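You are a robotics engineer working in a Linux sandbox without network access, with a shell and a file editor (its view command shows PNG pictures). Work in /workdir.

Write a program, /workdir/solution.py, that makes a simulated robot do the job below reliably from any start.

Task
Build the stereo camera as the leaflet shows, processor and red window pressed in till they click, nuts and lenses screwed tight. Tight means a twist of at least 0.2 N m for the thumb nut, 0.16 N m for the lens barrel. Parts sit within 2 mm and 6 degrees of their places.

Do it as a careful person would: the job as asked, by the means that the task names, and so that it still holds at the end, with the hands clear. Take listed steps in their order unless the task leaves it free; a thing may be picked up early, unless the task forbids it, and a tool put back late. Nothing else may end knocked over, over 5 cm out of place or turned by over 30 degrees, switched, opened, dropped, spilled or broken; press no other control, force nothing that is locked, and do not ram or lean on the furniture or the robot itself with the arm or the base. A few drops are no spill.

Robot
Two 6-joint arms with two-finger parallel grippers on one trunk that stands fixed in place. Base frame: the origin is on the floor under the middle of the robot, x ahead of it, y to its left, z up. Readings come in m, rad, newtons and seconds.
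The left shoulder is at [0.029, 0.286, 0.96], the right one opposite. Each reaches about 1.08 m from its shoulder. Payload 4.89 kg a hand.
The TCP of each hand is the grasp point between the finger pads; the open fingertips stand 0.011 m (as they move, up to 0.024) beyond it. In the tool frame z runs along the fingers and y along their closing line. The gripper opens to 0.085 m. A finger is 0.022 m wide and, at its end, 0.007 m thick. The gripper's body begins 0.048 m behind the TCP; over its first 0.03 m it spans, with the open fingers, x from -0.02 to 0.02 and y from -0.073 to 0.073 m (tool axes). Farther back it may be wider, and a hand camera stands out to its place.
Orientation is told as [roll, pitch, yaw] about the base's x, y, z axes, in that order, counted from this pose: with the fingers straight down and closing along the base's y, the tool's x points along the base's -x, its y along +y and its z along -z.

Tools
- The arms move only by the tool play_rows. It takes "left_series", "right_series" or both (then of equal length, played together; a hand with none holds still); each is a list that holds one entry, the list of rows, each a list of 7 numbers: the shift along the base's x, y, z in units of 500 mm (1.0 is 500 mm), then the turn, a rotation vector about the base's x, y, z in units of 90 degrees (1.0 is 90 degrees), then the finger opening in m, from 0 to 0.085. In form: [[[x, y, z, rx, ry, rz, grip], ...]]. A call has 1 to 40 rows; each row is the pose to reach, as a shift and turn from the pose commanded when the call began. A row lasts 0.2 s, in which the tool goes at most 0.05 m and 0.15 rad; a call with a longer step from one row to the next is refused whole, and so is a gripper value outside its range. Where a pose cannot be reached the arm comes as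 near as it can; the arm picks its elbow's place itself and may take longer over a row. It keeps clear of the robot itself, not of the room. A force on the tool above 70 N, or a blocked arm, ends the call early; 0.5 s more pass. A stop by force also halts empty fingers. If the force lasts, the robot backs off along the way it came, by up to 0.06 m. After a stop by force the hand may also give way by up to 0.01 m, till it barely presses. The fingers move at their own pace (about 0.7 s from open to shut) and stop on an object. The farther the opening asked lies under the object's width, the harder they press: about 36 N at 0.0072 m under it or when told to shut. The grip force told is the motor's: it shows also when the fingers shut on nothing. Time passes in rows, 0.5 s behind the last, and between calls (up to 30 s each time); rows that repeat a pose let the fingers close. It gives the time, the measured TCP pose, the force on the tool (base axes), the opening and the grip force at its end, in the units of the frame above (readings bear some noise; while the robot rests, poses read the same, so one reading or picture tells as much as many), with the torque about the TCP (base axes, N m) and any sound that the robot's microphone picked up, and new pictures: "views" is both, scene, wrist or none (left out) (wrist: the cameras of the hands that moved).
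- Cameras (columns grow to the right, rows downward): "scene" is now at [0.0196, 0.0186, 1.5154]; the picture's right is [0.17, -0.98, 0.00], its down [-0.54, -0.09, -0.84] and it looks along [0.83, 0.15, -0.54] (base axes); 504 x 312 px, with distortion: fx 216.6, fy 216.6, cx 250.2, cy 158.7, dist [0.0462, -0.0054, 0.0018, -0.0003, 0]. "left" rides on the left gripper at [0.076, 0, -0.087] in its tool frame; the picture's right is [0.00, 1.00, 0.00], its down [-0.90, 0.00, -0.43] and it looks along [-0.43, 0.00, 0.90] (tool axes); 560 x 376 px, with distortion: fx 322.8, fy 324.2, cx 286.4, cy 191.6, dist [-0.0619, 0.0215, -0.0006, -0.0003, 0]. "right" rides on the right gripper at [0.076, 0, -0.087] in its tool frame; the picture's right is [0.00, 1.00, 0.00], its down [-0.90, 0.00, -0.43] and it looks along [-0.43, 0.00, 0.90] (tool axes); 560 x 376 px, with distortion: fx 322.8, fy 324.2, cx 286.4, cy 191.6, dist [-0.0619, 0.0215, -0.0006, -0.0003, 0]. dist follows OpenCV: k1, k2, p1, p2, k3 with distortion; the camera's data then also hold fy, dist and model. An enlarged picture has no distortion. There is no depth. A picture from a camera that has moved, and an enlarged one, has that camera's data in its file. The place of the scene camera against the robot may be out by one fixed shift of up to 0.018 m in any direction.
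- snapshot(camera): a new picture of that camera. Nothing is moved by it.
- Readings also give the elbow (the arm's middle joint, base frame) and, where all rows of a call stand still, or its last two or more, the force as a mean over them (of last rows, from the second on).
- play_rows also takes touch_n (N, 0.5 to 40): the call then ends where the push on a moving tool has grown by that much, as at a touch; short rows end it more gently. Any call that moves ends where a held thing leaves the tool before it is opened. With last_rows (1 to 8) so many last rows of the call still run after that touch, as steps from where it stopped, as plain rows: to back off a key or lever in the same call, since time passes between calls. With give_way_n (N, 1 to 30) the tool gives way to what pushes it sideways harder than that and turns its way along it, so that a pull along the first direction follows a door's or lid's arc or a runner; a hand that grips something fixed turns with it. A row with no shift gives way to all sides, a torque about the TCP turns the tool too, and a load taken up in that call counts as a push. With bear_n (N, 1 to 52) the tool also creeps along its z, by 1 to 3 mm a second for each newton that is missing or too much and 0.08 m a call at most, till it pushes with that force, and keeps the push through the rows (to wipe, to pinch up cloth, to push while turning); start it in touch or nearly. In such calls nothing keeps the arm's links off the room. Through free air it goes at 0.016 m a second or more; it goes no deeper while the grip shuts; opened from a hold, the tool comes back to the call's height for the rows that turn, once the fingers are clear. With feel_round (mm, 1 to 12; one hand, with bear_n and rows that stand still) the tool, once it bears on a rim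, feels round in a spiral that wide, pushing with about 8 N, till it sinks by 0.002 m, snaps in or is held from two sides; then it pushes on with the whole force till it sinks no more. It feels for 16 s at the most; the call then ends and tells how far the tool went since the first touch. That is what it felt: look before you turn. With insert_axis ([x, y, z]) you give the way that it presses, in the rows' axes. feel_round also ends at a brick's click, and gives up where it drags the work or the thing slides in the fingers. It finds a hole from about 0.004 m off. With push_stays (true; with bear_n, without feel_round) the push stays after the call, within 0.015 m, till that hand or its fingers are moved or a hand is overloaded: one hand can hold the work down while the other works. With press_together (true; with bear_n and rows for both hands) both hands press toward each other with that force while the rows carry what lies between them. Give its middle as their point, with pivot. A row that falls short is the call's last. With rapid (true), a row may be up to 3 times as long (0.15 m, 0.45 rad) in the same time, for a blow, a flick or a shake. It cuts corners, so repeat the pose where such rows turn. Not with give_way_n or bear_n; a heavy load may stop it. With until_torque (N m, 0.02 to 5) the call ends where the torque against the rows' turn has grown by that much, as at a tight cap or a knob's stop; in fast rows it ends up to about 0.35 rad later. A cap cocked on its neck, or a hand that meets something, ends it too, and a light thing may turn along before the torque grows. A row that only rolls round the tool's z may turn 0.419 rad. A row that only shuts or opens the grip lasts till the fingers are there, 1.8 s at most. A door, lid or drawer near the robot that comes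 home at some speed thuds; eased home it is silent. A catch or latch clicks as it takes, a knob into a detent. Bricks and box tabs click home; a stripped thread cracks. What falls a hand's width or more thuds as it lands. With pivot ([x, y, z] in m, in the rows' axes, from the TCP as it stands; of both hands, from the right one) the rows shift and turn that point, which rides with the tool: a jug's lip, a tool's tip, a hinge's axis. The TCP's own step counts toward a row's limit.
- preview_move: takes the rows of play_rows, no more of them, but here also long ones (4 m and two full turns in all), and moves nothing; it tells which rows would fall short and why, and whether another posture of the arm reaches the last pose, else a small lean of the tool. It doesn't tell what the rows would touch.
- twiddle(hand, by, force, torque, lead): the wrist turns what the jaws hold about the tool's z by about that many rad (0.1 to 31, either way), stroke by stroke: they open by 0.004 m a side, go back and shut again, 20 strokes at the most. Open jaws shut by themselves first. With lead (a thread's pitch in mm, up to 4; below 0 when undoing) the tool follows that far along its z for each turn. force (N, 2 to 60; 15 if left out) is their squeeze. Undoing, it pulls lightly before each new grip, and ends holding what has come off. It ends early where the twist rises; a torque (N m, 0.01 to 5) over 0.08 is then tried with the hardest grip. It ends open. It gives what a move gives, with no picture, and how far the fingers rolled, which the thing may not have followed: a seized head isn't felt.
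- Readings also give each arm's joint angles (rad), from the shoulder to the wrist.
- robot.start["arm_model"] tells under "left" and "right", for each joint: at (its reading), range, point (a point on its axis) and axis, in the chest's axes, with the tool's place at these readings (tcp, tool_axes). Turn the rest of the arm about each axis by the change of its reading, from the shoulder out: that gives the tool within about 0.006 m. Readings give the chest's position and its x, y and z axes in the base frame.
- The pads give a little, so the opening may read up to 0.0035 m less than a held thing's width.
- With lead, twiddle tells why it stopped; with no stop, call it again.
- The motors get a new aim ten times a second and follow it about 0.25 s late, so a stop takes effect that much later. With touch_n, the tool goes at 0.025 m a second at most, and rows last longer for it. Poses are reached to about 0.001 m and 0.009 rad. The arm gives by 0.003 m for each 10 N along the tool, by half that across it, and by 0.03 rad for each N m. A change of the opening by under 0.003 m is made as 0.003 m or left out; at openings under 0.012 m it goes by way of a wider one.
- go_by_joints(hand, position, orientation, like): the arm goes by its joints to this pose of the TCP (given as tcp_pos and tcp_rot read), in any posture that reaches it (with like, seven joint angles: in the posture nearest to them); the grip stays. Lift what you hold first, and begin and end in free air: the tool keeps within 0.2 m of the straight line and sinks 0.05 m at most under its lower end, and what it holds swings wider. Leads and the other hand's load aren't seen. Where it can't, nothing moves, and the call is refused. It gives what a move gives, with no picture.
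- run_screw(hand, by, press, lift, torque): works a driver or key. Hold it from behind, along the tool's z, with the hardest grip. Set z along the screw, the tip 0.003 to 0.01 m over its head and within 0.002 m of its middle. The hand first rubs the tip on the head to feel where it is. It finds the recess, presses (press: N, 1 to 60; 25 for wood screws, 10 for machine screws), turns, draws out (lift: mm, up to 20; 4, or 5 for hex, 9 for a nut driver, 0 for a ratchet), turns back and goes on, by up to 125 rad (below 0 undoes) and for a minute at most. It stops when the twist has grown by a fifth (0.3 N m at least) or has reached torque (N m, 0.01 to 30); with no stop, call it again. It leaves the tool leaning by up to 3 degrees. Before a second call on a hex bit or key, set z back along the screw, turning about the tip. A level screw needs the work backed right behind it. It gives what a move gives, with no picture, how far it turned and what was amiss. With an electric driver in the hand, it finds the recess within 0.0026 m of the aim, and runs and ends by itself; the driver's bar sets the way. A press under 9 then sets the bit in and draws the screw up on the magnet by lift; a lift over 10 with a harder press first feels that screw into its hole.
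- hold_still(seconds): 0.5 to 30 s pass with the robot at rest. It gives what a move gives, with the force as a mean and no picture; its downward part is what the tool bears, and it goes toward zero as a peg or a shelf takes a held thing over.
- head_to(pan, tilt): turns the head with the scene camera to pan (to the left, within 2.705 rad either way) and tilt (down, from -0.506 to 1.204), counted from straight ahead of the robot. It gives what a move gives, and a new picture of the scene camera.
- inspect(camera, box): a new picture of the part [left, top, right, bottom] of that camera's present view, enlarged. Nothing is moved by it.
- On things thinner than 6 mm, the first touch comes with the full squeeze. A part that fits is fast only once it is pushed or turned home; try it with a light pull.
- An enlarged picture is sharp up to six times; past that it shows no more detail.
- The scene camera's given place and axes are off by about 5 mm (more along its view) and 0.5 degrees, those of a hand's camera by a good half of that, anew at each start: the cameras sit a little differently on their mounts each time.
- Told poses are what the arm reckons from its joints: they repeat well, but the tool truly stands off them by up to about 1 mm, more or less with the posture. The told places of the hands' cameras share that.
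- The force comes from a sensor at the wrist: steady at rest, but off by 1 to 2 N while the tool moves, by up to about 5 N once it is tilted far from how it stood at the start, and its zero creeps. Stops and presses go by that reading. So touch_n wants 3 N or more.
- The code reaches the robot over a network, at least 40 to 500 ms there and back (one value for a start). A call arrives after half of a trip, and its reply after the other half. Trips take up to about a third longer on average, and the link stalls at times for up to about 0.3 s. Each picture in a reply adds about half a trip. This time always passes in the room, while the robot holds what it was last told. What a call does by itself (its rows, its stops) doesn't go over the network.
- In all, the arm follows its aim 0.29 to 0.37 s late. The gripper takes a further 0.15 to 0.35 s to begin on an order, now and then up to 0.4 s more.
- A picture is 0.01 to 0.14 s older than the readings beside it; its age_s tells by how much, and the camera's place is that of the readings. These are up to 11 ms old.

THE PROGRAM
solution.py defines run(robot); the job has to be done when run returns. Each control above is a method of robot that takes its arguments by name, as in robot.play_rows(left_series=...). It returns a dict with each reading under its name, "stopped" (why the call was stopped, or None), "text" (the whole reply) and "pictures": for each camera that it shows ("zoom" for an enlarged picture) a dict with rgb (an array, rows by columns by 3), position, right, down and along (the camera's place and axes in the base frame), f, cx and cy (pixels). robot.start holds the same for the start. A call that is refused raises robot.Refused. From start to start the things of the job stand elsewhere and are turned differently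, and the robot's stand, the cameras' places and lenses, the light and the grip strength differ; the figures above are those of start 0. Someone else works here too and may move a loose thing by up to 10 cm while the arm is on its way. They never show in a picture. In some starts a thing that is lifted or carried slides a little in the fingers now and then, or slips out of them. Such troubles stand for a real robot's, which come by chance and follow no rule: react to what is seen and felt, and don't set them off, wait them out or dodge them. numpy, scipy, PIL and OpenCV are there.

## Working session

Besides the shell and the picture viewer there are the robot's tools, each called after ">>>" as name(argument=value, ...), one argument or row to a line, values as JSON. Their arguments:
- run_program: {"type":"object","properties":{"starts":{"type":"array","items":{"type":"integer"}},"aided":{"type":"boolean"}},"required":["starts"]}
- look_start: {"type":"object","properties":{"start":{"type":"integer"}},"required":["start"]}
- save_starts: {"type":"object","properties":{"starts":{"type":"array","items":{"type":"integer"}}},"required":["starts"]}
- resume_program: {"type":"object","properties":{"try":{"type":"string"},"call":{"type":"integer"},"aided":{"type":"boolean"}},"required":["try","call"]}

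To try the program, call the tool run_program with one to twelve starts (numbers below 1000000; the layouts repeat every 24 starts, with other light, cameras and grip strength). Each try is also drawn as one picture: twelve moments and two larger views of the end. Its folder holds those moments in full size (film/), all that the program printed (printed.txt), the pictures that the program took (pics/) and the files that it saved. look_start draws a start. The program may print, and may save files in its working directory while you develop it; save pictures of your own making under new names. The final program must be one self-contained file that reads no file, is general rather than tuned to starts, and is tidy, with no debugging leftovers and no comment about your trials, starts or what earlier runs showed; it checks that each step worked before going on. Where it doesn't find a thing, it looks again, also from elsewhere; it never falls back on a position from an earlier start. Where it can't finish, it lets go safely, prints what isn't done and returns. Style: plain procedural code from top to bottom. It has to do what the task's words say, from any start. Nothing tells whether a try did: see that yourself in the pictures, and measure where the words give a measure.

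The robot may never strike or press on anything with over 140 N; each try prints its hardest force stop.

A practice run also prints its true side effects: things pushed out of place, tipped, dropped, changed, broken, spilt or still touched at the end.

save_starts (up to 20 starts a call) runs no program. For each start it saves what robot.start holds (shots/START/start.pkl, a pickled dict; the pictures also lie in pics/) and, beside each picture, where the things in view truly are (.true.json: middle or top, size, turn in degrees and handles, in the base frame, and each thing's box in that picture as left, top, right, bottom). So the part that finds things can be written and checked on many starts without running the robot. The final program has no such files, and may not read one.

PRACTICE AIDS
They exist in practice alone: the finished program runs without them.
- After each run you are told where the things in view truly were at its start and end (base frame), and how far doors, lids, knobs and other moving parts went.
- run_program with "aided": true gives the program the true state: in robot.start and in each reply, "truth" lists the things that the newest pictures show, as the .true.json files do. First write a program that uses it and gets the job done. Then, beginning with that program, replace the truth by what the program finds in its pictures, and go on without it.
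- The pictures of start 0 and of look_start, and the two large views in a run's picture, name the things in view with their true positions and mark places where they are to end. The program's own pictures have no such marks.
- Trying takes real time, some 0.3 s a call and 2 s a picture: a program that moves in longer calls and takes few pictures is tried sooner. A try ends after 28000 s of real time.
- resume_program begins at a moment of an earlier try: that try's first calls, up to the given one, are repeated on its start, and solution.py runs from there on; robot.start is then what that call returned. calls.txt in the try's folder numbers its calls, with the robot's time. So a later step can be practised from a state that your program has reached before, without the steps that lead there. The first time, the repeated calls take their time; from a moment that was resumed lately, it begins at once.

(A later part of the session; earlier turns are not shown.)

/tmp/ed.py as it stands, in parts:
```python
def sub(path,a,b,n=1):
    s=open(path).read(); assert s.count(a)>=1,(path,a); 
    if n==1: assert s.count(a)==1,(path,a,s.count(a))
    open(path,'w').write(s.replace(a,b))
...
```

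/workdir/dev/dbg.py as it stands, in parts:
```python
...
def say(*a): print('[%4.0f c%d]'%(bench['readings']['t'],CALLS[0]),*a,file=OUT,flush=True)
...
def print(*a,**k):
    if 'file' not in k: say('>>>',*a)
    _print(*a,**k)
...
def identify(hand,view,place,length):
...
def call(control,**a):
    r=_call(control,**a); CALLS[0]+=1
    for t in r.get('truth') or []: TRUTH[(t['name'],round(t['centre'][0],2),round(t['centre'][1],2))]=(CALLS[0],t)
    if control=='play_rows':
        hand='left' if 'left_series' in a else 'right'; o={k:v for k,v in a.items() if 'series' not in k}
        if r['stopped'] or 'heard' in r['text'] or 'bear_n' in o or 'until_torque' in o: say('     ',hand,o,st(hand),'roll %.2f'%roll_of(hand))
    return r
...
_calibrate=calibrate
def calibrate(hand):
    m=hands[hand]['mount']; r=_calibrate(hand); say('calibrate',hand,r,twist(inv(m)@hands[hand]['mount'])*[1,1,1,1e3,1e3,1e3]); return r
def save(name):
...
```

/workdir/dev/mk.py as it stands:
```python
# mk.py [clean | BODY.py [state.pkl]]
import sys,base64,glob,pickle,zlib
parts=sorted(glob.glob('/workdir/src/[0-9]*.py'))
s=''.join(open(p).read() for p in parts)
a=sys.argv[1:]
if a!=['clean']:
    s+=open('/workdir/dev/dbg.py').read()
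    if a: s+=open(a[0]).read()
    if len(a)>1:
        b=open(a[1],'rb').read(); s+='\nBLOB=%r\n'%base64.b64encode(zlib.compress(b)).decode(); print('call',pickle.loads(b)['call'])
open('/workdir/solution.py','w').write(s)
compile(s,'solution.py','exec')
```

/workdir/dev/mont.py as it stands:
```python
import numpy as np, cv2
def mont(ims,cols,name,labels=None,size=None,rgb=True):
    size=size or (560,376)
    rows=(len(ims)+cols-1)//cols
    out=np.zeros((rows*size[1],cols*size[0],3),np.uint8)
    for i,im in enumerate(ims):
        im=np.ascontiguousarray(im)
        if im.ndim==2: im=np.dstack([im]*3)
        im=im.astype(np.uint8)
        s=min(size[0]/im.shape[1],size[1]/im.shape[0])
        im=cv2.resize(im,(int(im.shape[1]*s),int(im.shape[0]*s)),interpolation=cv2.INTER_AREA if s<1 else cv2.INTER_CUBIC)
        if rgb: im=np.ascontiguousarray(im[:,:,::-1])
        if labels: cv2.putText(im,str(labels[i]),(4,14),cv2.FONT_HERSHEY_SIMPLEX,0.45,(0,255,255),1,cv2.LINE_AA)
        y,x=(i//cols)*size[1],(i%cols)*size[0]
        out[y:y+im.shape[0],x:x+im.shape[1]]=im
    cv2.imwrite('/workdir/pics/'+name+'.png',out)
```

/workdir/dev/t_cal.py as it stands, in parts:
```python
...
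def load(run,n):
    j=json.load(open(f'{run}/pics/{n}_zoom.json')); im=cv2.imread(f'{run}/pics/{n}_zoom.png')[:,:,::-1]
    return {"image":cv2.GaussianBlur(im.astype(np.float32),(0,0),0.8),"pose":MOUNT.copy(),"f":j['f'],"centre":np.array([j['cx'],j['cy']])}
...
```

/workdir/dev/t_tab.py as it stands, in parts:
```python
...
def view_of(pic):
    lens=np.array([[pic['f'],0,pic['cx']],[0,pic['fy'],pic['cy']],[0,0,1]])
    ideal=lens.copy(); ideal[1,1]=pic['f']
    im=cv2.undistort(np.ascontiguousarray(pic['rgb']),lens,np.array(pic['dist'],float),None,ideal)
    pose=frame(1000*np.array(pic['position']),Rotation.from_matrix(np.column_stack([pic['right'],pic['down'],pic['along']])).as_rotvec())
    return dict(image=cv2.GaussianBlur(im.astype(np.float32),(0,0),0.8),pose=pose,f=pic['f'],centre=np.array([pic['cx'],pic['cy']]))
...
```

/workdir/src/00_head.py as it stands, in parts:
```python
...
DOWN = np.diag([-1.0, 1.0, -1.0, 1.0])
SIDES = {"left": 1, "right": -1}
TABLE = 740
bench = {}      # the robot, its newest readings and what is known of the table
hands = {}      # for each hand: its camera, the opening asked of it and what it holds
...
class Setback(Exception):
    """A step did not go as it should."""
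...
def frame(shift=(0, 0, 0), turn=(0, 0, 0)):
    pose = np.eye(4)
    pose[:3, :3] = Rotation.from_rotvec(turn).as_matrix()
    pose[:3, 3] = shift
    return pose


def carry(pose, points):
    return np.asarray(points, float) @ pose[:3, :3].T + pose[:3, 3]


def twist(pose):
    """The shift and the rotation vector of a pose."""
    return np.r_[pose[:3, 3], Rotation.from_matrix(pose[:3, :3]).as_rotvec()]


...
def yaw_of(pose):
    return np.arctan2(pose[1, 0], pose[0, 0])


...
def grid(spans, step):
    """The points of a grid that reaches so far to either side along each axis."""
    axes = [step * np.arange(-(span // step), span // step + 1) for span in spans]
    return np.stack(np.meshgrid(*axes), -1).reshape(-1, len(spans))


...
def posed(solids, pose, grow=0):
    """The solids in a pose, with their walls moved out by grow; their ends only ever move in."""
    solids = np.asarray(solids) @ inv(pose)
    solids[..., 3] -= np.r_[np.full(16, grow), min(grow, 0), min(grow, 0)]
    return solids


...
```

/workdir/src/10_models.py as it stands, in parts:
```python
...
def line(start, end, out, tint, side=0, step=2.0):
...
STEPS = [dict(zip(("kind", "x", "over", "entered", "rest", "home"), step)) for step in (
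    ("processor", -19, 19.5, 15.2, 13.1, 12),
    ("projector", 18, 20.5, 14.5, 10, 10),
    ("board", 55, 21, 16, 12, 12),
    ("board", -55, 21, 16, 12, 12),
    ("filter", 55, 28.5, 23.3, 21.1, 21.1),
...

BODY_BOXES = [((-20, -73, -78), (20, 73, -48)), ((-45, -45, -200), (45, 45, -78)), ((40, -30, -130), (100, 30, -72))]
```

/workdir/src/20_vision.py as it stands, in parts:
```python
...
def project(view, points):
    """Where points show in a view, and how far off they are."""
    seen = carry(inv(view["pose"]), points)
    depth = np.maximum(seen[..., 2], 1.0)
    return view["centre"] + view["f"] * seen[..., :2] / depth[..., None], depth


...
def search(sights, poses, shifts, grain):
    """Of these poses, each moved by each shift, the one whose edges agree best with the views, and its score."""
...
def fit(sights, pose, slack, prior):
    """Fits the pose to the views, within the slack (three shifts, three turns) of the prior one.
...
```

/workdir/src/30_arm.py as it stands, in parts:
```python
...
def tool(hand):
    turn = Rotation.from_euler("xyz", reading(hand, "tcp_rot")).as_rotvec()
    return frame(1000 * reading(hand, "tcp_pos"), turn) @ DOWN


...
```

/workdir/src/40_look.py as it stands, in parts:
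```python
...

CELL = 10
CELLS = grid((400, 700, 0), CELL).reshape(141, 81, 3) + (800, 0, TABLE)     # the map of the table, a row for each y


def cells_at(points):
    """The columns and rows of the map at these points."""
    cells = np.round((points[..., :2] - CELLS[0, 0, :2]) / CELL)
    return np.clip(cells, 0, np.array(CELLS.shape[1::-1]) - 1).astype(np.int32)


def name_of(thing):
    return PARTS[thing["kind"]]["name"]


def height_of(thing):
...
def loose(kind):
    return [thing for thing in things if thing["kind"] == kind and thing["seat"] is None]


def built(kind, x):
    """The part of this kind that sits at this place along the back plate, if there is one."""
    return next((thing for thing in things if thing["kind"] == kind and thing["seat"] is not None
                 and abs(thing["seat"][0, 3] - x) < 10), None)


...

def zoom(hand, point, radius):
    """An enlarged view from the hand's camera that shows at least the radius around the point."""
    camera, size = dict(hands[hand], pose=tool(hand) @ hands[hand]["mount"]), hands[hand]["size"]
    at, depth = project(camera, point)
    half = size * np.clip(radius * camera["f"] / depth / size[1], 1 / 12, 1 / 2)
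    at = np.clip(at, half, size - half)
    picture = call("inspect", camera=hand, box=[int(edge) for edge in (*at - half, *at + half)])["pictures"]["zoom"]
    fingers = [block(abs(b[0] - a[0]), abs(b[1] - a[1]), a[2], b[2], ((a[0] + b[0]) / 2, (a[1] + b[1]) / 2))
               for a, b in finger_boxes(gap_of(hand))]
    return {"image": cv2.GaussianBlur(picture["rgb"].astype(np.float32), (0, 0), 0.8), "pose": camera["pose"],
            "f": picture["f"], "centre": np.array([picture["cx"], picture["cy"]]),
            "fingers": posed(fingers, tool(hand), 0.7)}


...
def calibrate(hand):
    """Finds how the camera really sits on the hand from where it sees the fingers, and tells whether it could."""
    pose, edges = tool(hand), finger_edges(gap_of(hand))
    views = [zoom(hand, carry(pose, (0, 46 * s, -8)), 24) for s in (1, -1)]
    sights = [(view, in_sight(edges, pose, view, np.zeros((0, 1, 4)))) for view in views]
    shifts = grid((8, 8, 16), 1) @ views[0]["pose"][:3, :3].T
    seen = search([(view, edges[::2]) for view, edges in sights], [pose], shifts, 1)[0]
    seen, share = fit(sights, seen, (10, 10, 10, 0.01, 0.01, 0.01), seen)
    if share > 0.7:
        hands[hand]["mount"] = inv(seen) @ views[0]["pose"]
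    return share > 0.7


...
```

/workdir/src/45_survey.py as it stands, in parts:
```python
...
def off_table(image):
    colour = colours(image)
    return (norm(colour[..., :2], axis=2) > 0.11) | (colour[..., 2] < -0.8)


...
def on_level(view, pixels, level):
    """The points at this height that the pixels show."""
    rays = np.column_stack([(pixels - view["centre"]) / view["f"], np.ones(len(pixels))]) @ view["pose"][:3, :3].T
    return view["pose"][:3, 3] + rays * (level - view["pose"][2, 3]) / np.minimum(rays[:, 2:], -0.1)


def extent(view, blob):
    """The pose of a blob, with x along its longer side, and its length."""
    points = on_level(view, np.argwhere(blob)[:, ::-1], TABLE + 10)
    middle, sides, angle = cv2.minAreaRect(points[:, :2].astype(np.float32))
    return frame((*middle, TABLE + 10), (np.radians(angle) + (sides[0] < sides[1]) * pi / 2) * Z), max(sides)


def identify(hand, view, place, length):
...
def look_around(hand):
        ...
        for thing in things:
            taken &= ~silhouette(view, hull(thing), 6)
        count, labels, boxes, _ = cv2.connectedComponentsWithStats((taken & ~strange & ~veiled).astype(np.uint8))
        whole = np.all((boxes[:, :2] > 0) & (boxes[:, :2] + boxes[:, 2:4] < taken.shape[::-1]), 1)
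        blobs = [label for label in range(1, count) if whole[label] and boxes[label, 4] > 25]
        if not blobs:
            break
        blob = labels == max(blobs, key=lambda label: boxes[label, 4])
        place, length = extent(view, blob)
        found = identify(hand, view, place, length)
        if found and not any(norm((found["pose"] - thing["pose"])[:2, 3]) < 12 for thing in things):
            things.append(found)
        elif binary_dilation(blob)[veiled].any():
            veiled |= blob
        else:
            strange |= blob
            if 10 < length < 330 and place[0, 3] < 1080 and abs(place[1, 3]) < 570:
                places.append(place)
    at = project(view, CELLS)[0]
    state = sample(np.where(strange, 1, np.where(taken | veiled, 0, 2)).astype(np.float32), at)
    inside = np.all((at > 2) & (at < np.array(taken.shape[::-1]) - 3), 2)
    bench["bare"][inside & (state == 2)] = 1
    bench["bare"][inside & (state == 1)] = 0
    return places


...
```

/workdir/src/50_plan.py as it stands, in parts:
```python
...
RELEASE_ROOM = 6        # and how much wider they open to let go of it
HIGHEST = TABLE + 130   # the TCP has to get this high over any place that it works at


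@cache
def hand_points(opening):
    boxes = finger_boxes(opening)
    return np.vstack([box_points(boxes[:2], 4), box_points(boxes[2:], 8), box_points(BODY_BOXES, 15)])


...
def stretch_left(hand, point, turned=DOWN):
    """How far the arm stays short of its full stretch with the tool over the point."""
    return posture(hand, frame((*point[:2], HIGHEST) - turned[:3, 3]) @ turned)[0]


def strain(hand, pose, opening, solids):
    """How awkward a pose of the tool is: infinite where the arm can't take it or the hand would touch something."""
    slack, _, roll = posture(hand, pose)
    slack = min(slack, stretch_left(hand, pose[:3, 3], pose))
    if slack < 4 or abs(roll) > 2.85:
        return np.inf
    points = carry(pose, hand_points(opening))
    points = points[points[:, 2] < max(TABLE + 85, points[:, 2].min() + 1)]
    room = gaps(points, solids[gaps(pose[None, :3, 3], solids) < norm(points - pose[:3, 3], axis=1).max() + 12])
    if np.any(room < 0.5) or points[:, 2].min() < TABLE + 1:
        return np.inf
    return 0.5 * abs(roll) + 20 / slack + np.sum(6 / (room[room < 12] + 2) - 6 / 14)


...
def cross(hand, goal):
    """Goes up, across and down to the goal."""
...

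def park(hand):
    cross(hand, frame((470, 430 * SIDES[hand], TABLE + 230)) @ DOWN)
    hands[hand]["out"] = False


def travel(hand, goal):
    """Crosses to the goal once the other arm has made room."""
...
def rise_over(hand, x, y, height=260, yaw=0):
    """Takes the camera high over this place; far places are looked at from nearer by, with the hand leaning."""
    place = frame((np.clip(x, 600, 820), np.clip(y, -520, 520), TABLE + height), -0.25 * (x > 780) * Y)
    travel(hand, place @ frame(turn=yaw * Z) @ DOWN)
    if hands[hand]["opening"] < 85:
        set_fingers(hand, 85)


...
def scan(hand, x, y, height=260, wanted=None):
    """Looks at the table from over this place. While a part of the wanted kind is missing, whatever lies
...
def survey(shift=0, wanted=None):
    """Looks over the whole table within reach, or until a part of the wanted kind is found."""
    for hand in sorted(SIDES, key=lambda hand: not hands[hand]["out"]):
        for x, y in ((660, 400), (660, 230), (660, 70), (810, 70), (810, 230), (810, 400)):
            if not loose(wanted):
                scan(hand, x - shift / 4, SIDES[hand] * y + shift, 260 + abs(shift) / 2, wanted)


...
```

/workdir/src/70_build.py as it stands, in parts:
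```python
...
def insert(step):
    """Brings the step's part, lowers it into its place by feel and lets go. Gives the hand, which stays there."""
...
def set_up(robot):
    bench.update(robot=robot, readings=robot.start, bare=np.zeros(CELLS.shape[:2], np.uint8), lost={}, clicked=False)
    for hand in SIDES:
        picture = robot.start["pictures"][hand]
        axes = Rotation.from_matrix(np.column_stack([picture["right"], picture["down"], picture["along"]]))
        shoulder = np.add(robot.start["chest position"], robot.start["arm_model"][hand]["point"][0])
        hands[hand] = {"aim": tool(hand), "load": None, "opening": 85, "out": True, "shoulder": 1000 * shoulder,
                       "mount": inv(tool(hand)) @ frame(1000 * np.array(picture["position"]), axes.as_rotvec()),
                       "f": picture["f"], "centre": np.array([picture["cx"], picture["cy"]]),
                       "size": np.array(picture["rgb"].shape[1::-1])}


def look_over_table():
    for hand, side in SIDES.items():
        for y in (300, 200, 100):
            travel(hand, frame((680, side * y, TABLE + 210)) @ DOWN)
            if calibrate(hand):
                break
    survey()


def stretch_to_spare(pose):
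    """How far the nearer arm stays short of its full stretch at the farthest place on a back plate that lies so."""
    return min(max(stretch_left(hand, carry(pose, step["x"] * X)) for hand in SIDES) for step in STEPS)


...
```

View /workdir/pics/m1.png

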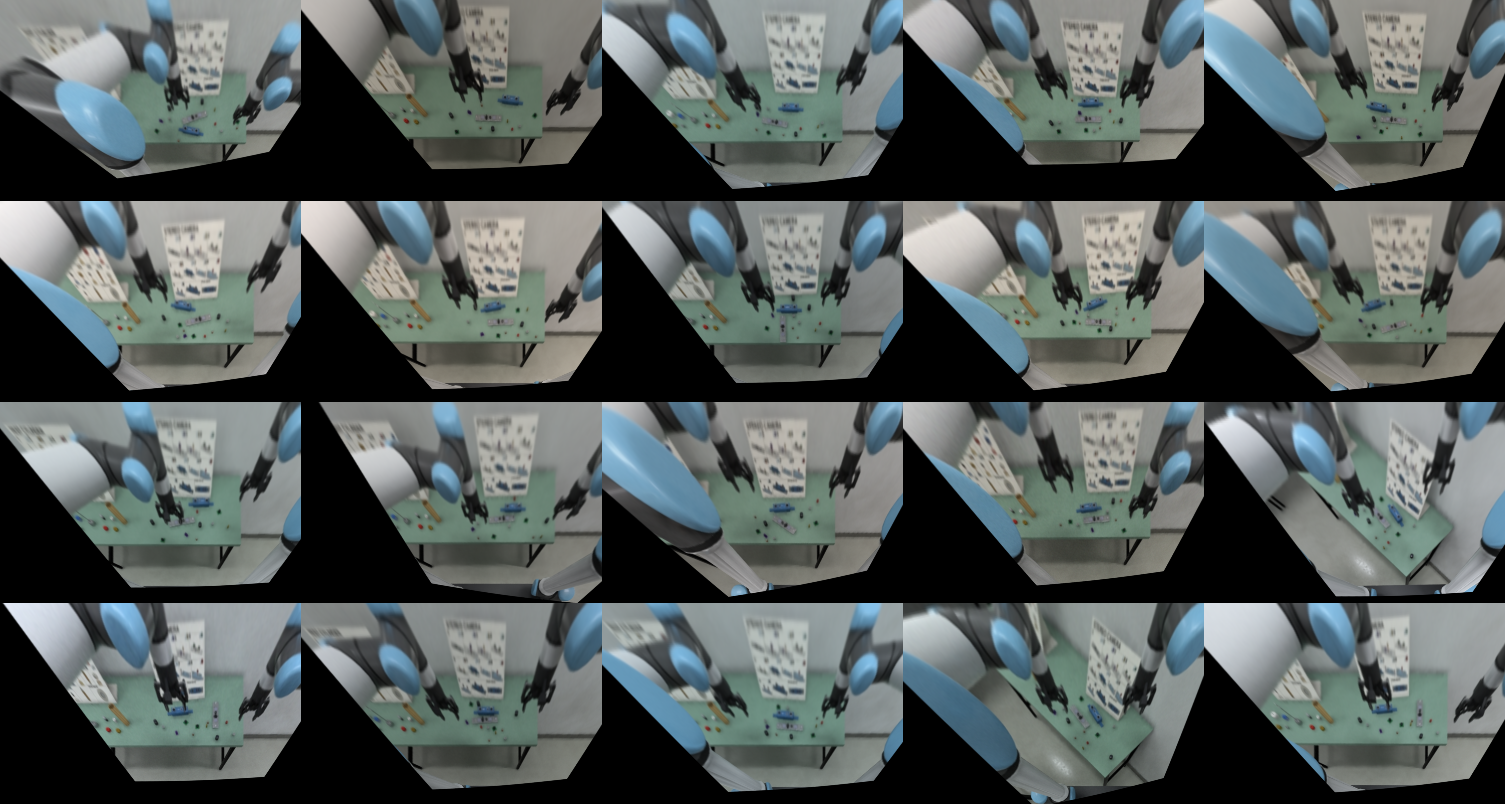

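```bash
cd /workdir; export OMP_NUM_THREADS=1 OPENBLAS_NUM_THREADS=1; cat > dev/t_tab2.py <<'E'
import sys; sys.path.insert(0,'/workdir/dev')
from t_tab import *
def table_frame(v):
    green=cv2.morphologyEx((~off_table(v['image'])).astype(np.uint8),cv2.MORPH_OPEN,np.ones((5,5)))
    count,labels,boxes,_=cv2.connectedComponentsWithStats(green)
    big=boxes[:,4]>0.1*boxes[1:,4].max(); big[0]=False
    pts=on_level(v,np.argwhere(big[labels])[:,::-1],TABLE)[:,:2].astype(np.float32)
    middle,sides,angle=cv2.minAreaRect(pts)
    yaw=np.radians(angle)+(sides[0]>sides[1])*pi/2
    if np.dot(middle,(np.cos(yaw),np.sin(yaw)))<0: yaw+=pi
    return frame((*middle,TABLE),yaw*Z)@frame((-min(sides)/2,-max(sides)/2,0)),sorted(sides)
if __name__=='__main__':
  ims=[]
  for s in sorted(int(p.split('/')[1]) for p in glob.glob('shots/*')):
    d=pickle.load(open(f'shots/{s}/start.pkl','rb')); v=view_of(d['pictures']['scene'])
    T,sides=table_frame(v)
    th={}
    for f in glob.glob(f'shots/{s}/pics/*.true.json'):
        for t in json.load(open(f))['things']: th[(t['name'],*t['centre'])]=t
    mine=[t for t in th.values() if t['name'] in ('back plate','sensor board','filter cell','dot projector','front cover','thumb nut','projector window','lens barrel') or 'process' in t['name']]
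    P=carry(inv(T),[1000*np.array(t['centre']) for t in mine])
    others=[(t['name'][:10],*carry(inv(T),1000*np.array(t['centre']))[:2].round().astype(int).tolist()) for t in th.values() if t not in mine]
    print(s,T[:2,3].round(),'%.1f'%np.degrees(yaw_of(T)),np.round(sides),len(mine),'depth',P[:,0].min().round(),P[:,0].max().round(),'along',P[:,1].min().round(),P[:,1].max().round(),sorted(others,key=lambda o:o[2])[:3])
    G=carry(T,grid((500,900,0),5).reshape(361,201,3)+(400,750,0))
    top=cv2.remap(v['image'],project(v,G)[0].astype(np.float32),None,cv2.INTER_LINEAR).astype(np.uint8)
    top=np.ascontiguousarray(top.transpose(1,0,2)[::-1,::-1,::-1])
    for dd in (0,500,750): cv2.line(top,(0,int(200-(dd+100)/5)),(360,int(200-(dd+100)/5)),(0,0,255),1)
    for a in (0,1000): cv2.line(top,(int(360-(a+150)/5),0),(int(360-(a+150)/5),200),(0,0,255),1)
    ims.append(top)
  cv2.imwrite('pics/m1.png',np.vstack([np.hstack(ims[i:i+4]) for i in range(0,20,4)]))
E
python3 dev/t_tab2.py
```

```text
0 [ 539. -459.] -1.1 [ 736. 1272.] 12 depth 57.0 436.0 along 79.0 897.0 []
1 [ 612. -412.] -0.0 [ 733. 1740.] 13 depth 77.0 413.0 along 64.0 886.0 []
2 [ 568. -404.] -0.1 [ 727. 1919.] 13 depth 79.0 352.0 along 164.0 849.0 []
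3 [ 575. -368.] -0.5 [ 722. 1434.] 13 depth 96.0 409.0 along 191.0 876.0 []
4 [ 579. -395.] 1.2 [ 724. 1395.] 13 depth 47.0 353.0 along 195.0 861.0 []
5 [ 570. -543.] 0.9 [ 721. 1958.] 13 depth 89.0 392.0 along 280.0 911.0 []
6 [ 578. -440.] 0.2 [ 723. 1940.] 13 depth 63.0 348.0 along 104.0 781.0 []
7 [ 561. -389.] 0.0 [ 732. 1686.] 13 depth 85.0 457.0 along 117.0 758.0 []
8 [ 617. -481.] 0.2 [ 725. 1743.] 13 depth 97.0 350.0 along 188.0 897.0 []
9 [ 565. -423.] -0.7 [ 723. 1404.] 13 depth 63.0 392.0 along 168.0 862.0 []
10 [ 562. -409.] 0.4 [ 716. 1661.] 13 depth 77.0 437.0 along 119.0 866.0 []
11 [ 588. -553.] 1.2 [ 732. 1701.] 12 depth 53.0 337.0 along 116.0 849.0 []
12 [ 569. -328.] -0.0 [ 727. 1398.] 13 depth 45.0 437.0 along 182.0 803.0 []
13 [ 634. -474.] 0.6 [ 734. 1575.] 13 depth 76.0 361.0 along 193.0 895.0 []
14 [244. -15.] -43.8 [ 708. 1507.] 12 depth 68.0 436.0 along 105.0 776.0 []
15 [ 562. -434.] 0.2 [ 719. 1662.] 12 depth 93.0 360.0 along 111.0 878.0 []
16 [ 565. -367.] 0.0 [ 716. 1758.] 13 depth 68.0 434.0 along 209.0 707.0 []
17 [ 559. -427.] -0.2 [ 748. 1668.] 12 depth 97.0 399.0 along 233.0 789.0 [('wooden sle', 252, 1173)]
38 [242.  -9.] -45.2 [ 718. 1531.] 13 depth 66.0 435.0 along 106.0 815.0 []
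39 [ 569. -432.] -0.4 [ 737. 1881.] 12 depth 83.0 347.0 along 111.0 878.0 []
```

View /workdir/pics/m1.png

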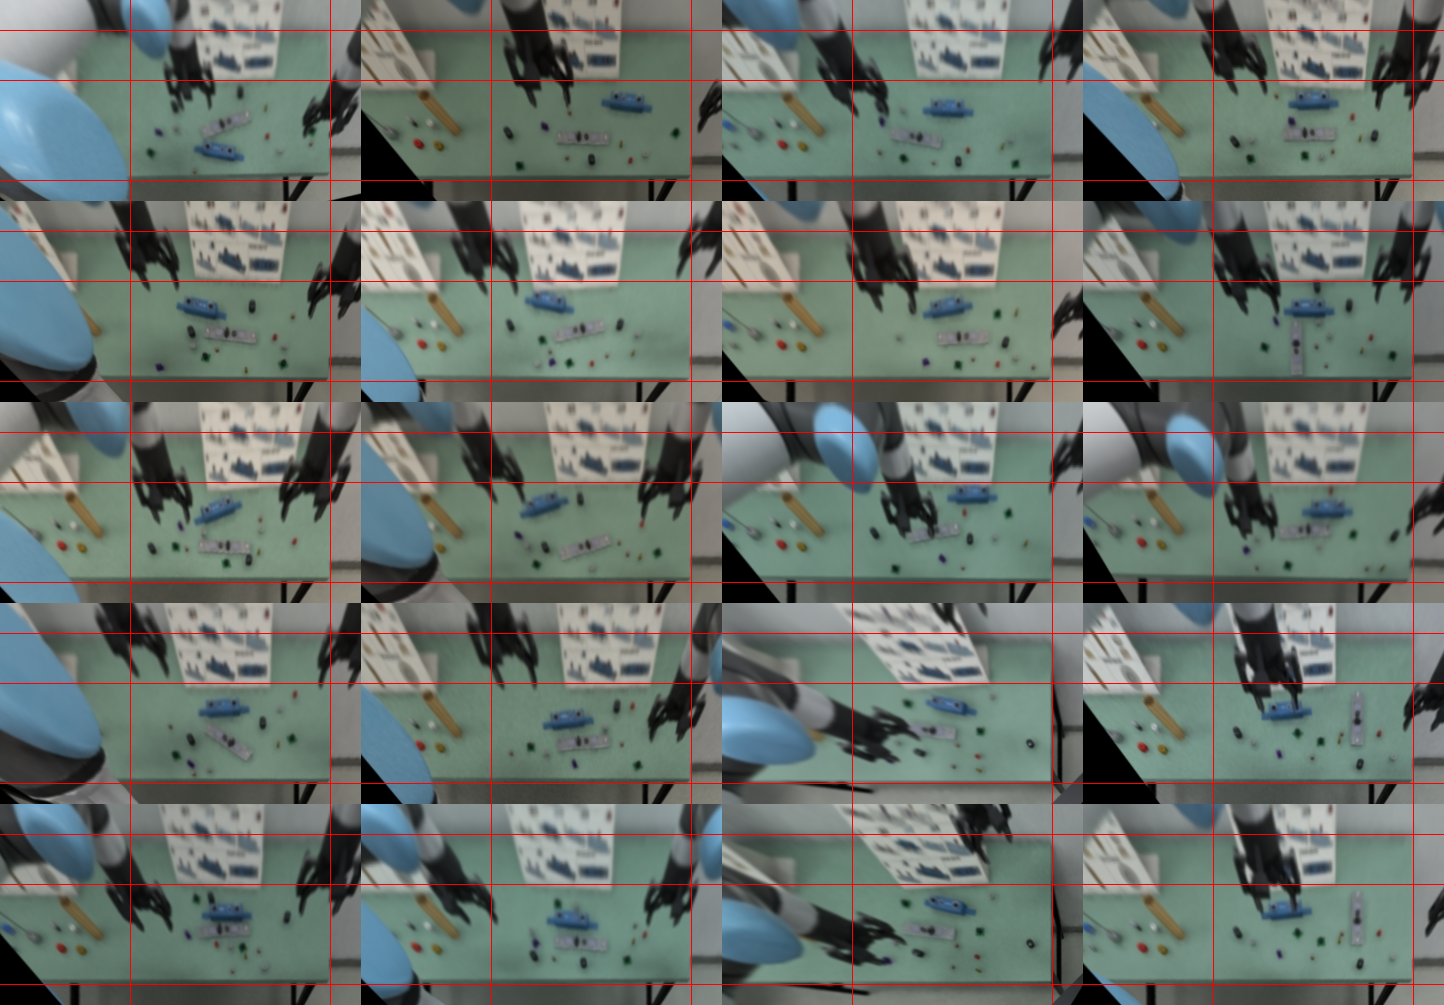

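```bash
cd /workdir; export OMP_NUM_THREADS=1 OPENBLAS_NUM_THREADS=1; python3 - <<'E'
import sys; sys.path.insert(0,'/workdir/dev')
from t_tab2 import *
d=pickle.load(open('shots/7/start.pkl','rb')); v=view_of(d['pictures']['scene']); T,_=table_frame(v)
px=np.array([(203.8,56.9),(290.6,56.9),(204.4,119.4),(286.9,119.4)])
print(carry(inv(T),on_level(v,px[2:],TABLE)))
for h in (240,260,280,300,320): print(h,carry(inv(T),on_level(v,px[:2],TABLE+h)).ravel())
d=pickle.load(open('shots/14/start.pkl','rb')); v=view_of(d['pictures']['scene']); T,_=table_frame(v)
print(carry(inv(T),on_level(v,np.array([(361,159),(457,205)])/1.6,TABLE)))
for h in (240,260,280,300,320): print(h,carry(inv(T),on_level(v,np.array([(386,66)])/1.6,TABLE+h)).ravel())
E
cat /tmp/ed.py; tail -5 dev/dbg.py
```

```text
[[497.99 676.62   0.  ]
 [516.26 246.79   0.  ]]
240 [707.42 685.08 240.   726.35 239.53 240.  ]
260 [658.56 673.73 260.   676.76 245.49 260.  ]
280 [609.71 662.38 280.   627.17 251.46 280.  ]
300 [560.85 651.02 300.   577.58 257.42 300.  ]
320 [511.99 639.67 320.   527.98 263.39 320.  ]
[[451.   702.61   0.  ]
 [510.72 305.59   0.  ]]
240 [650.28 774.5  240.  ]
260 [617.17 737.76 260.  ]
280 [584.05 701.02 280.  ]
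300 [550.94 664.28 300.  ]
320 [517.83 627.54 320.  ]
def sub(path,a,b,n=1):
    s=open(path).read(); assert s.count(a)>=1,(path,a); 
    if n==1: assert s.count(a)==1,(path,a,s.count(a))
    open(path,'w').write(s.replace(a,b))
H,M,V,A,L,S,P,D,B=['/workdir/src/'+n+'.py' for n in '00_head 10_models 20_vision 30_arm 40_look 45_survey 50_plan 60_handle 70_build'.split()]
_spin=spin
def spin(hand,start,end,pace,lead=0,**o):
    z=tool(hand)[2,3],aim(hand)[2,3]; r=_spin(hand,start,end,pace,lead,**o)
    if 'ZLOG' in globals(): say('   spin z %.1f aim %.1f start %.1f -> %.1f aim %.1f'%(*z,start[2,3],tool(hand)[2,3],aim(hand)[2,3]),o)
    return r
```

```bash
cd /workdir; cp -r src src_old5; python3 - <<'E'
exec(open('/tmp/ed.py').read())
sub(L,'''CELL = 10
CELLS = grid((400, 700, 0), CELL).reshape(141, 81, 3) + (800, 0, TABLE)     # the map of the table, a row for each y

''','''CELL = 10
CELLS = grid((500, 700, 0), CELL).reshape(141, 101, 3) + (700, 0, TABLE)    # the map of the table, a row for each y
WORKPLACE = (490, 1050)     # from the table's front edge back to the leaflet, and from its right end to the next job


def on_table(points):
    """Where points lie in the table's frame: back from its front edge, along from its right end, and up."""
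    return carry(inv(bench["table"]), points)


def in_workplace(points, margin=0):
    return np.all(np.abs(on_table(points)[..., :2] - np.divide(WORKPLACE, 2)) < np.divide(WORKPLACE, 2) + margin, -1)

''')
sub(L,'''def zoom(hand, point, radius):
''','''def camera_pose(picture):
    axes = Rotation.from_matrix(np.column_stack([picture["right"], picture["down"], picture["along"]]))
    return frame(1000 * np.array(picture["position"]), axes.as_rotvec())


def enlarge(camera, box):
    picture = call("inspect", camera=camera, box=[int(edge) for edge in box])["pictures"]["zoom"]
    return {"image": cv2.GaussianBlur(picture["rgb"].astype(np.float32), (0, 0), 0.8), "pose": camera_pose(picture),
            "f": picture["f"], "centre": np.array([picture["cx"], picture["cy"]])}


def zoom(hand, point, radius):
''')
sub(L,'''    picture = call("inspect", camera=hand, box=[int(edge) for edge in (*at - half, *at + half)])["pictures"]["zoom"]
''','''    view = enlarge(hand, (*at - half, *at + half))
''')
sub(L,'''    return {"image": cv2.GaussianBlur(picture["rgb"].astype(np.float32), (0, 0), 0.8), "pose": camera["pose"],
            "f": picture["f"], "centre": np.array([picture["cx"], picture["cy"]]),
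            "fingers": posed(fingers, tool(hand), 0.7)}
''','''    return dict(view, pose=camera["pose"], fingers=posed(fingers, tool(hand), 0.7))
''')
sub(L,'''    """Finds how the camera really sits on the hand from where it sees the fingers, and tells whether it could."""
''','''    """Finds how the camera really sits on the hand from where it sees the fingers. Gives the share of their
    edges that bear this out, and the camera's pose in the tool's frame."""
''')
sub(L,'''    seen = search([(view, edges[::2]) for view, edges in sights], [pose], shifts, 1)[0]
    seen, share = fit(sights, seen, (10, 10, 10, 0.01, 0.01, 0.01), seen)
    if share > 0.7:
        hands[hand]["mount"] = inv(seen) @ views[0]["pose"]
    return share > 0.7
''','''    rough = search([(view, edges[::2]) for view, edges in sights], [pose], shifts, 1)[0]
    starts = [rough @ frame(along * Z) for along in sorted(grid([12], 1.5)[:, 0], key=abs)]
    seen, share = max((fit(sights, start, (10, 10, 10, 0.01, 0.01, 0.01), start) for start in starts),
                      key=lambda found: found[1])
    return share, inv(seen) @ views[0]["pose"]
''')
sub(M,'''BODY_BOXES = [((-20, -73, -78), (20, 73, -48)), ((-45, -45, -200), (45, 45, -78)), ((40, -30, -130), (100, 30, -72))]
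''','''BODY_BOXES = [((-20, -73, -78), (20, 73, -48)), ((-45, -45, -200), (45, 45, -78)), ((40, -30, -130), (100, 30, -72)),
              ((-60, -60, -310), (60, 60, -200))]
''')
sub(S,'''def extent(view, blob):
    """The pose of a blob, with x along its longer side, and its length."""
    points = on_level(view, np.argwhere(blob)[:, ::-1], TABLE + 10)
    middle, sides, angle = cv2.minAreaRect(points[:, :2].astype(np.float32))
    return frame((*middle, TABLE + 10), (np.radians(angle) + (sides[0] < sides[1]) * pi / 2) * Z), max(sides)

''','''def extent(view, blob, level):
    """The pose of a blob that lies at this height, with x along its longer side, its length and its width."""
    points = on_level(view, np.argwhere(blob)[:, ::-1], level)
    middle, sides, angle = cv2.minAreaRect(points[:, :2].astype(np.float32))
    return frame((*middle, level), (np.radians(angle) + (sides[0] < sides[1]) * pi / 2) * Z), max(sides), min(sides)


def find_table():
    """Finds the table's green top with the scene camera. Its front is the long side that is nearer to the robot."""
    for pan in (0.1, 0.4, -0.2, 0.7, -0.5):
        picture = call("head_to", pan=pan, tilt=0.85)["pictures"]["scene"]
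        view = enlarge("scene", (0, 0, *picture["rgb"].shape[1::-1]))
        green = cv2.morphologyEx((~off_table(view["image"])).astype(np.uint8), cv2.MORPH_OPEN, np.ones((5, 5)))
        _, labels, boxes, _ = cv2.connectedComponentsWithStats(green)
        top = (green > 0) & (boxes[labels, 4] > 0.1 * green.sum())
        if top.any():
            middle, length, width = extent(view, top, TABLE)
            if length > 1000 and 650 < width < 800:
                inward = middle @ frame(turn=np.sign(middle[:2, 1] @ middle[:2, 3]) * pi / 2 * Z)
                bench["table"] = inward @ frame((-width / 2, -length / 2, 0))
                return
    raise Setback("the table is not to be seen")

''')
sub(S,'''        place, length = extent(view, blob)
        found = identify(hand, view, place, length)
''','''        place, length, _ = extent(view, blob, TABLE + 10)
        ours = in_workplace(place[:3, 3], 40)
        found = identify(hand, view, place, length) if ours else None
''')
sub(S,'''            if 10 < length < 330 and place[0, 3] < 1080 and abs(place[1, 3]) < 570:
''','''            if ours and 10 < length < 330:
''')
sub(S,'''np.array(taken.shape[::-1]) - 3), 2)
''','''np.array(taken.shape[::-1]) - 3), 2) & in_workplace(CELLS)
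''')
sub(P,'''    points = carry(pose, hand_points(opening))
    points = points[points[:, 2] < max(TABLE + 85, points[:, 2].min() + 1)]
''','''    points = carry(pose, hand_points(opening))
    to_leaflet = WORKPLACE[0] - (on_table(points) @ (1, 0, -0.45)).max()
    points = points[points[:, 2] < max(TABLE + 85, points[:, 2].min() + 1)]
''')
sub(P,'''    if np.any(room < 0.5) or points[:, 2].min() < TABLE + 1:
        return np.inf
    return 0.5 * abs(roll) + 20 / slack + np.sum(6 / (room[room < 12] + 2) - 6 / 14)
''','''    if np.any(room < 0.5) or points[:, 2].min() < TABLE + 1 or to_leaflet < -10:
        return np.inf
    return 0.5 * abs(roll) + 20 / slack + np.sum(6 / (room[room < 12] + 2) - 6 / 14) + max(0, 2 - to_leaflet / 20)
''')
sub(P,'''HIGHEST = TABLE + 130   # the TCP has to get this high over any place that it works at
''','''HIGHEST = TABLE + 130   # the TCP has to get this high over any place that it works at
DEEPEST = 380           # up to this far from the table's front edge a hand can turn freely
''')
sub(P,'''def park(hand):
    cross(hand, frame((470, 430 * SIDES[hand], TABLE + 230)) @ DOWN)
''','''def in_the_open(x, y, height):
    """The place at this height over the table, drawn back from the leaflet and the wall."""
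    return frame((x, y, TABLE + height) - max(0, on_table((x, y, 0))[0] - DEEPEST) * bench["table"][:3, 0])


def park(hand):
    cross(hand, in_the_open(470, 430 * SIDES[hand], 230) @ DOWN)
''')
sub(P,'''    place = frame((np.clip(x, 600, 820), np.clip(y, -520, 520), TABLE + height), -0.25 * (x > 780) * Y)
    travel(hand, place @ frame(turn=yaw * Z) @ DOWN)
''','''    place = in_the_open(np.clip(x, 400, 820), np.clip(y, -520, 520), height)
    travel(hand, place @ frame(turn=-0.25 * (x > 780) * Y) @ frame(turn=yaw * Z) @ DOWN)
''')
sub(P,'''        for x, y in ((660, 400), (660, 230), (660, 70), (810, 70), (810, 230), (810, 400)):
            if not loose(wanted):
                scan(hand, x - shift / 4, SIDES[hand] * y + shift, 260 + abs(shift) / 2, wanted)
''','''        for row, x in enumerate((400, 530, 660, 810)):
            for y in SIDES[hand] * np.array([400, 230, 70])[::(-1) ** row]:
                if in_workplace((x - 40, y, 0), 25) and not loose(wanted):
                    scan(hand, x - shift / 4, y + shift, 260 + abs(shift) / 2, wanted)
''')
sub(B,'''        axes = Rotation.from_matrix(np.column_stack([picture["right"], picture["down"], picture["along"]]))
''','')
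sub(B,'''                       "mount": inv(tool(hand)) @ frame(1000 * np.array(picture["position"]), axes.as_rotvec()),
                       "f": picture["f"], "centre": np.array([picture["cx"], picture["cy"]]),
                       "size": np.array(picture["rgb"].shape[1::-1])}
''','''                       "mount": inv(tool(hand)) @ camera_pose(picture), "size": np.array(picture["rgb"].shape[1::-1]),
                       "f": picture["f"], "centre": np.array([picture["cx"], picture["cy"]])}
''')
sub(B,'''    for hand, side in SIDES.items():
        for y in (300, 200, 100):
            travel(hand, frame((680, side * y, TABLE + 210)) @ DOWN)
            if calibrate(hand):
                break
    survey()
''','''    find_table()
    for hand, side in SIDES.items():
        best = 0
        for x, y in ((680, 300), (680, 200), (620, 120), (740, 400), (740, 100)):
            rise_over(hand, x, side * y, 210)
            share, mount = calibrate(hand)
            if share > best:
                best, hands[hand]["mount"] = share, mount
            if best > 0.96:
                break
        if best < 0.8:
            raise Setback(f"the {hand} camera does not make out the fingers")
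    survey()
''')
sub(B,'''    """How far the nearer arm stays short of its full stretch at the farthest place on a back plate that lies so."""
    return min(max(stretch_left(hand, carry(pose, step["x"] * X)) for hand in SIDES) for step in STEPS)
''','''    """How far the places on a back plate that lies so stay short of the nearer arm's full stretch and the leaflet."""
    places = [carry(pose, step["x"] * X) for step in STEPS]
    return min(min(max(stretch_left(hand, at) for hand in SIDES), DEEPEST + 25 - on_table(at)[0]) for at in places)
''')
d='/workdir/dev/dbg.py'
sub(d,"m=hands[hand]['mount']; r=_calibrate(hand); say('calibrate',hand,r,twist(inv(m)@hands[hand]['mount'])*[1,1,1,1e3,1e3,1e3]); return r","m=hands[hand]['mount']; r=_calibrate(hand); say('calibrate',hand,'%.2f'%r[0],twist(inv(m)@r[1])*[1,1,1,1e3,1e3,1e3]); return r\n_ft=find_table\ndef find_table(): _ft(); say('table',bench['table'][:2,3],np.degrees(yaw_of(bench['table'])))")
E
grep -n "bench\[\"table\"\]\|on_table\|in_the_open" src/*.py | wc -l; sed -n '/^def persist/,$p' src/70_build.py
```

```text
10
def persist(action, *arguments):
    """Tries the action again after each setback, and tells whether it came off."""
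    for attempt in range(8):
        try:
            if attempt:
                take_stock()
            action(*arguments)
            return True
        except Setback as setback:
            print("Setback:", setback)
    return False


def withdraw():
    free_hands()
    for hand in SIDES:
        park(hand)


def run(robot):
    set_up(robot)
    undone = list(STEPS)
    if persist(look_over_table) and persist(lay_out_plate):
        while undone and persist(carry_out, undone[0]):
            undone.pop(0)
    persist(withdraw)
    if undone:
        print("Not done:", ", ".join(PARTS[step["kind"]]["name"] for step in undone))
    else:
        print("The stereo camera is built.")
```

```bash
cd /workdir; python3 - <<'E'
exec(open('/tmp/ed.py').read())
sub(P,"in_workplace((x - 40, y, 0), 25)","in_workplace((x, y, 0), 60)")
sub(S,'''    """Finds the table's green top with the scene camera. Its front is the long side that is nearer to the robot."""
''','''    """Looks for the table's green top with the scene camera, and tells whether it was found. Its front is the
    long side that is nearer to the robot."""
''')
sub(S,'''                return
    raise Setback("the table is not to be seen")
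''','''                return True
    return False
''')
sub(B,'''    find_table()
    for hand, side''','''    for hand, side''')
sub(B,'''    set_up(robot)
    undone = list(STEPS)
''','''    set_up(robot)
    if not find_table():
        print("Not done: the table is not to be seen, so nothing is built.")
        return
    undone = list(STEPS)
''')
d='/workdir/dev/dbg.py'
sub(d,"def find_table(): _ft(); say(","def find_table(): r=_ft(); say(")
sub(d,"np.degrees(yaw_of(bench['table'])))","np.degrees(yaw_of(bench['table']))); return r")
E
python3 dev/mk.py; awk 'length>120' src/*.py
```

```text
(no output)
```

>>> run_program(
  starts=[14,15,38],
  aided=true,
)

```text
start 14: the program ran to its end; ended at 1004 s after 592 calls; force stops 0; side effects: none; picture: runs/052_start14/film.png
truly, at the start (base frame, m): back plate middle [0.862, 0.236, 0.752], turned 38.0 degrees; sensor board middle [1.043, 0.22, 0.747], turned 123.0 degrees; filter cell middle [0.655, 0.281, 0.747], turned -180.0 degrees; sensor board middle [0.687, 0.06, 0.747], turned 134.0 degrees; filter cell middle [0.717, 0.191, 0.747], turned -141.0 degrees; dot projector middle [0.546, 0.201, 0.752], turned 44.0 degrees; front cover middle [0.876, 0.079, 0.757], turned 33.0 degrees; thumb nut middle [0.935, 0.397, 0.747], turned -179.0 degrees; thumb nut middle [0.763, -0.104, 0.747], turned 16.0 degrees; projector window middle [0.602, 0.158, 0.748], turned 64.0 degrees; lens barrel middle [0.808, 0.344, 0.756], turned 158.0 degrees; lens barrel middle [0.455, -0.073, 0.756], turned -145.0 degrees
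truly, at the end (base frame, m): back plate middle [0.822, 0.216, 0.752], turned 56.0 degrees; front cover middle [0.822, 0.216, 0.767], turned 56.0 degrees; thumb nut middle [0.885, 0.31, 0.762], turned 171.0 degrees; thumb nut middle [0.758, 0.123, 0.762], turned 54.0 degrees; projector window middle [0.832, 0.231, 0.786], turned 120.0 degrees; lens barrel middle [0.853, 0.262, 0.796], turned 158.0 degrees; lens barrel middle [0.791, 0.171, 0.796], turned -112.0 degrees
The stereo camera is built.

start 15: the program ran to its end; ended at 1132 s after 629 calls; force stops 0; side effects: none; picture: runs/052_start15/film.png
truly, at the start (base frame, m): back plate middle [0.89, -0.144, 0.752], turned -1.0 degrees; sensor board middle [0.823, 0.154, 0.747], turned 138.0 degrees; filter cell middle [0.7, 0.08, 0.747], turned -157.0 degrees; sensor board middle [0.78, 0.038, 0.747], turned 3.0 degrees; dot projector middle [0.776, -0.054, 0.752], turned 176.0 degrees; front cover middle [0.92, 0.209, 0.757], turned -84.0 degrees; processor module middle [0.717, 0.246, 0.749], turned 109.0 degrees; thumb nut middle [0.77, 0.375, 0.747], turned -65.0 degrees; thumb nut middle [0.695, -0.322, 0.747], turned -57.0 degrees; projector window middle [0.815, -0.253, 0.748], turned -135.0 degrees; lens barrel middle [0.807, 0.445, 0.756], turned -69.0 degrees; lens barrel middle [0.654, -0.155, 0.756], turned 73.0 degrees
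truly, at the end (base frame, m): back plate middle [0.785, -0.13, 0.752], turned -42.0 degrees; front cover middle [0.786, -0.13, 0.767], turned -42.0 degrees; thumb nut middle [0.702, -0.054, 0.762], turned -121.0 degrees; thumb nut middle [0.869, -0.206, 0.762], turned -91.0 degrees; projector window middle [0.799, -0.142, 0.786], turned -162.0 degrees; lens barrel middle [0.745, -0.093, 0.796], turned -107.0 degrees; lens barrel middle [0.827, -0.167, 0.796], turned 54.0 degrees
The stereo camera is built.

start 38: the program ran to its end; ended at 1098 s after 618 calls; force stops 0; side effects: none; picture: runs/052_start38/film.png
truly, at the start (base frame, m): back plate middle [0.862, 0.236, 0.752], turned 38.0 degrees; sensor board middle [1.043, 0.22, 0.747], turned 123.0 degrees; filter cell middle [0.655, 0.281, 0.747], turned -180.0 degrees; sensor board middle [0.687, 0.06, 0.747], turned 134.0 degrees; filter cell middle [0.717, 0.191, 0.747], turned -141.0 degrees; dot projector middle [0.546, 0.201, 0.752], turned 44.0 degrees; front cover middle [0.876, 0.079, 0.757], turned 33.0 degrees; processor module middle [0.902, 0.483, 0.749], turned -96.0 degrees; thumb nut middle [0.935, 0.397, 0.747], turned -179.0 degrees; thumb nut middle [0.763, -0.104, 0.747], turned 16.0 degrees; projector window middle [0.602, 0.158, 0.748], turned 64.0 degrees; lens barrel middle [0.808, 0.344, 0.756], turned 158.0 degrees; lens barrel middle [0.455, -0.073, 0.756], turned -145.0 degrees
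truly, at the end (base frame, m): back plate middle [0.818, 0.218, 0.752], turned 47.0 degrees; front cover middle [0.818, 0.219, 0.767], turned 47.0 degrees; thumb nut middle [0.895, 0.301, 0.762], turned 157.0 degrees; thumb nut middle [0.741, 0.135, 0.762], turned 47.0 degrees; projector window middle [0.83, 0.232, 0.786], turned 111.0 degrees; lens barrel middle [0.855, 0.259, 0.796], turned 152.0 degrees; lens barrel middle [0.781, 0.178, 0.796], turned -124.0 degrees
The stereo camera is built.
```

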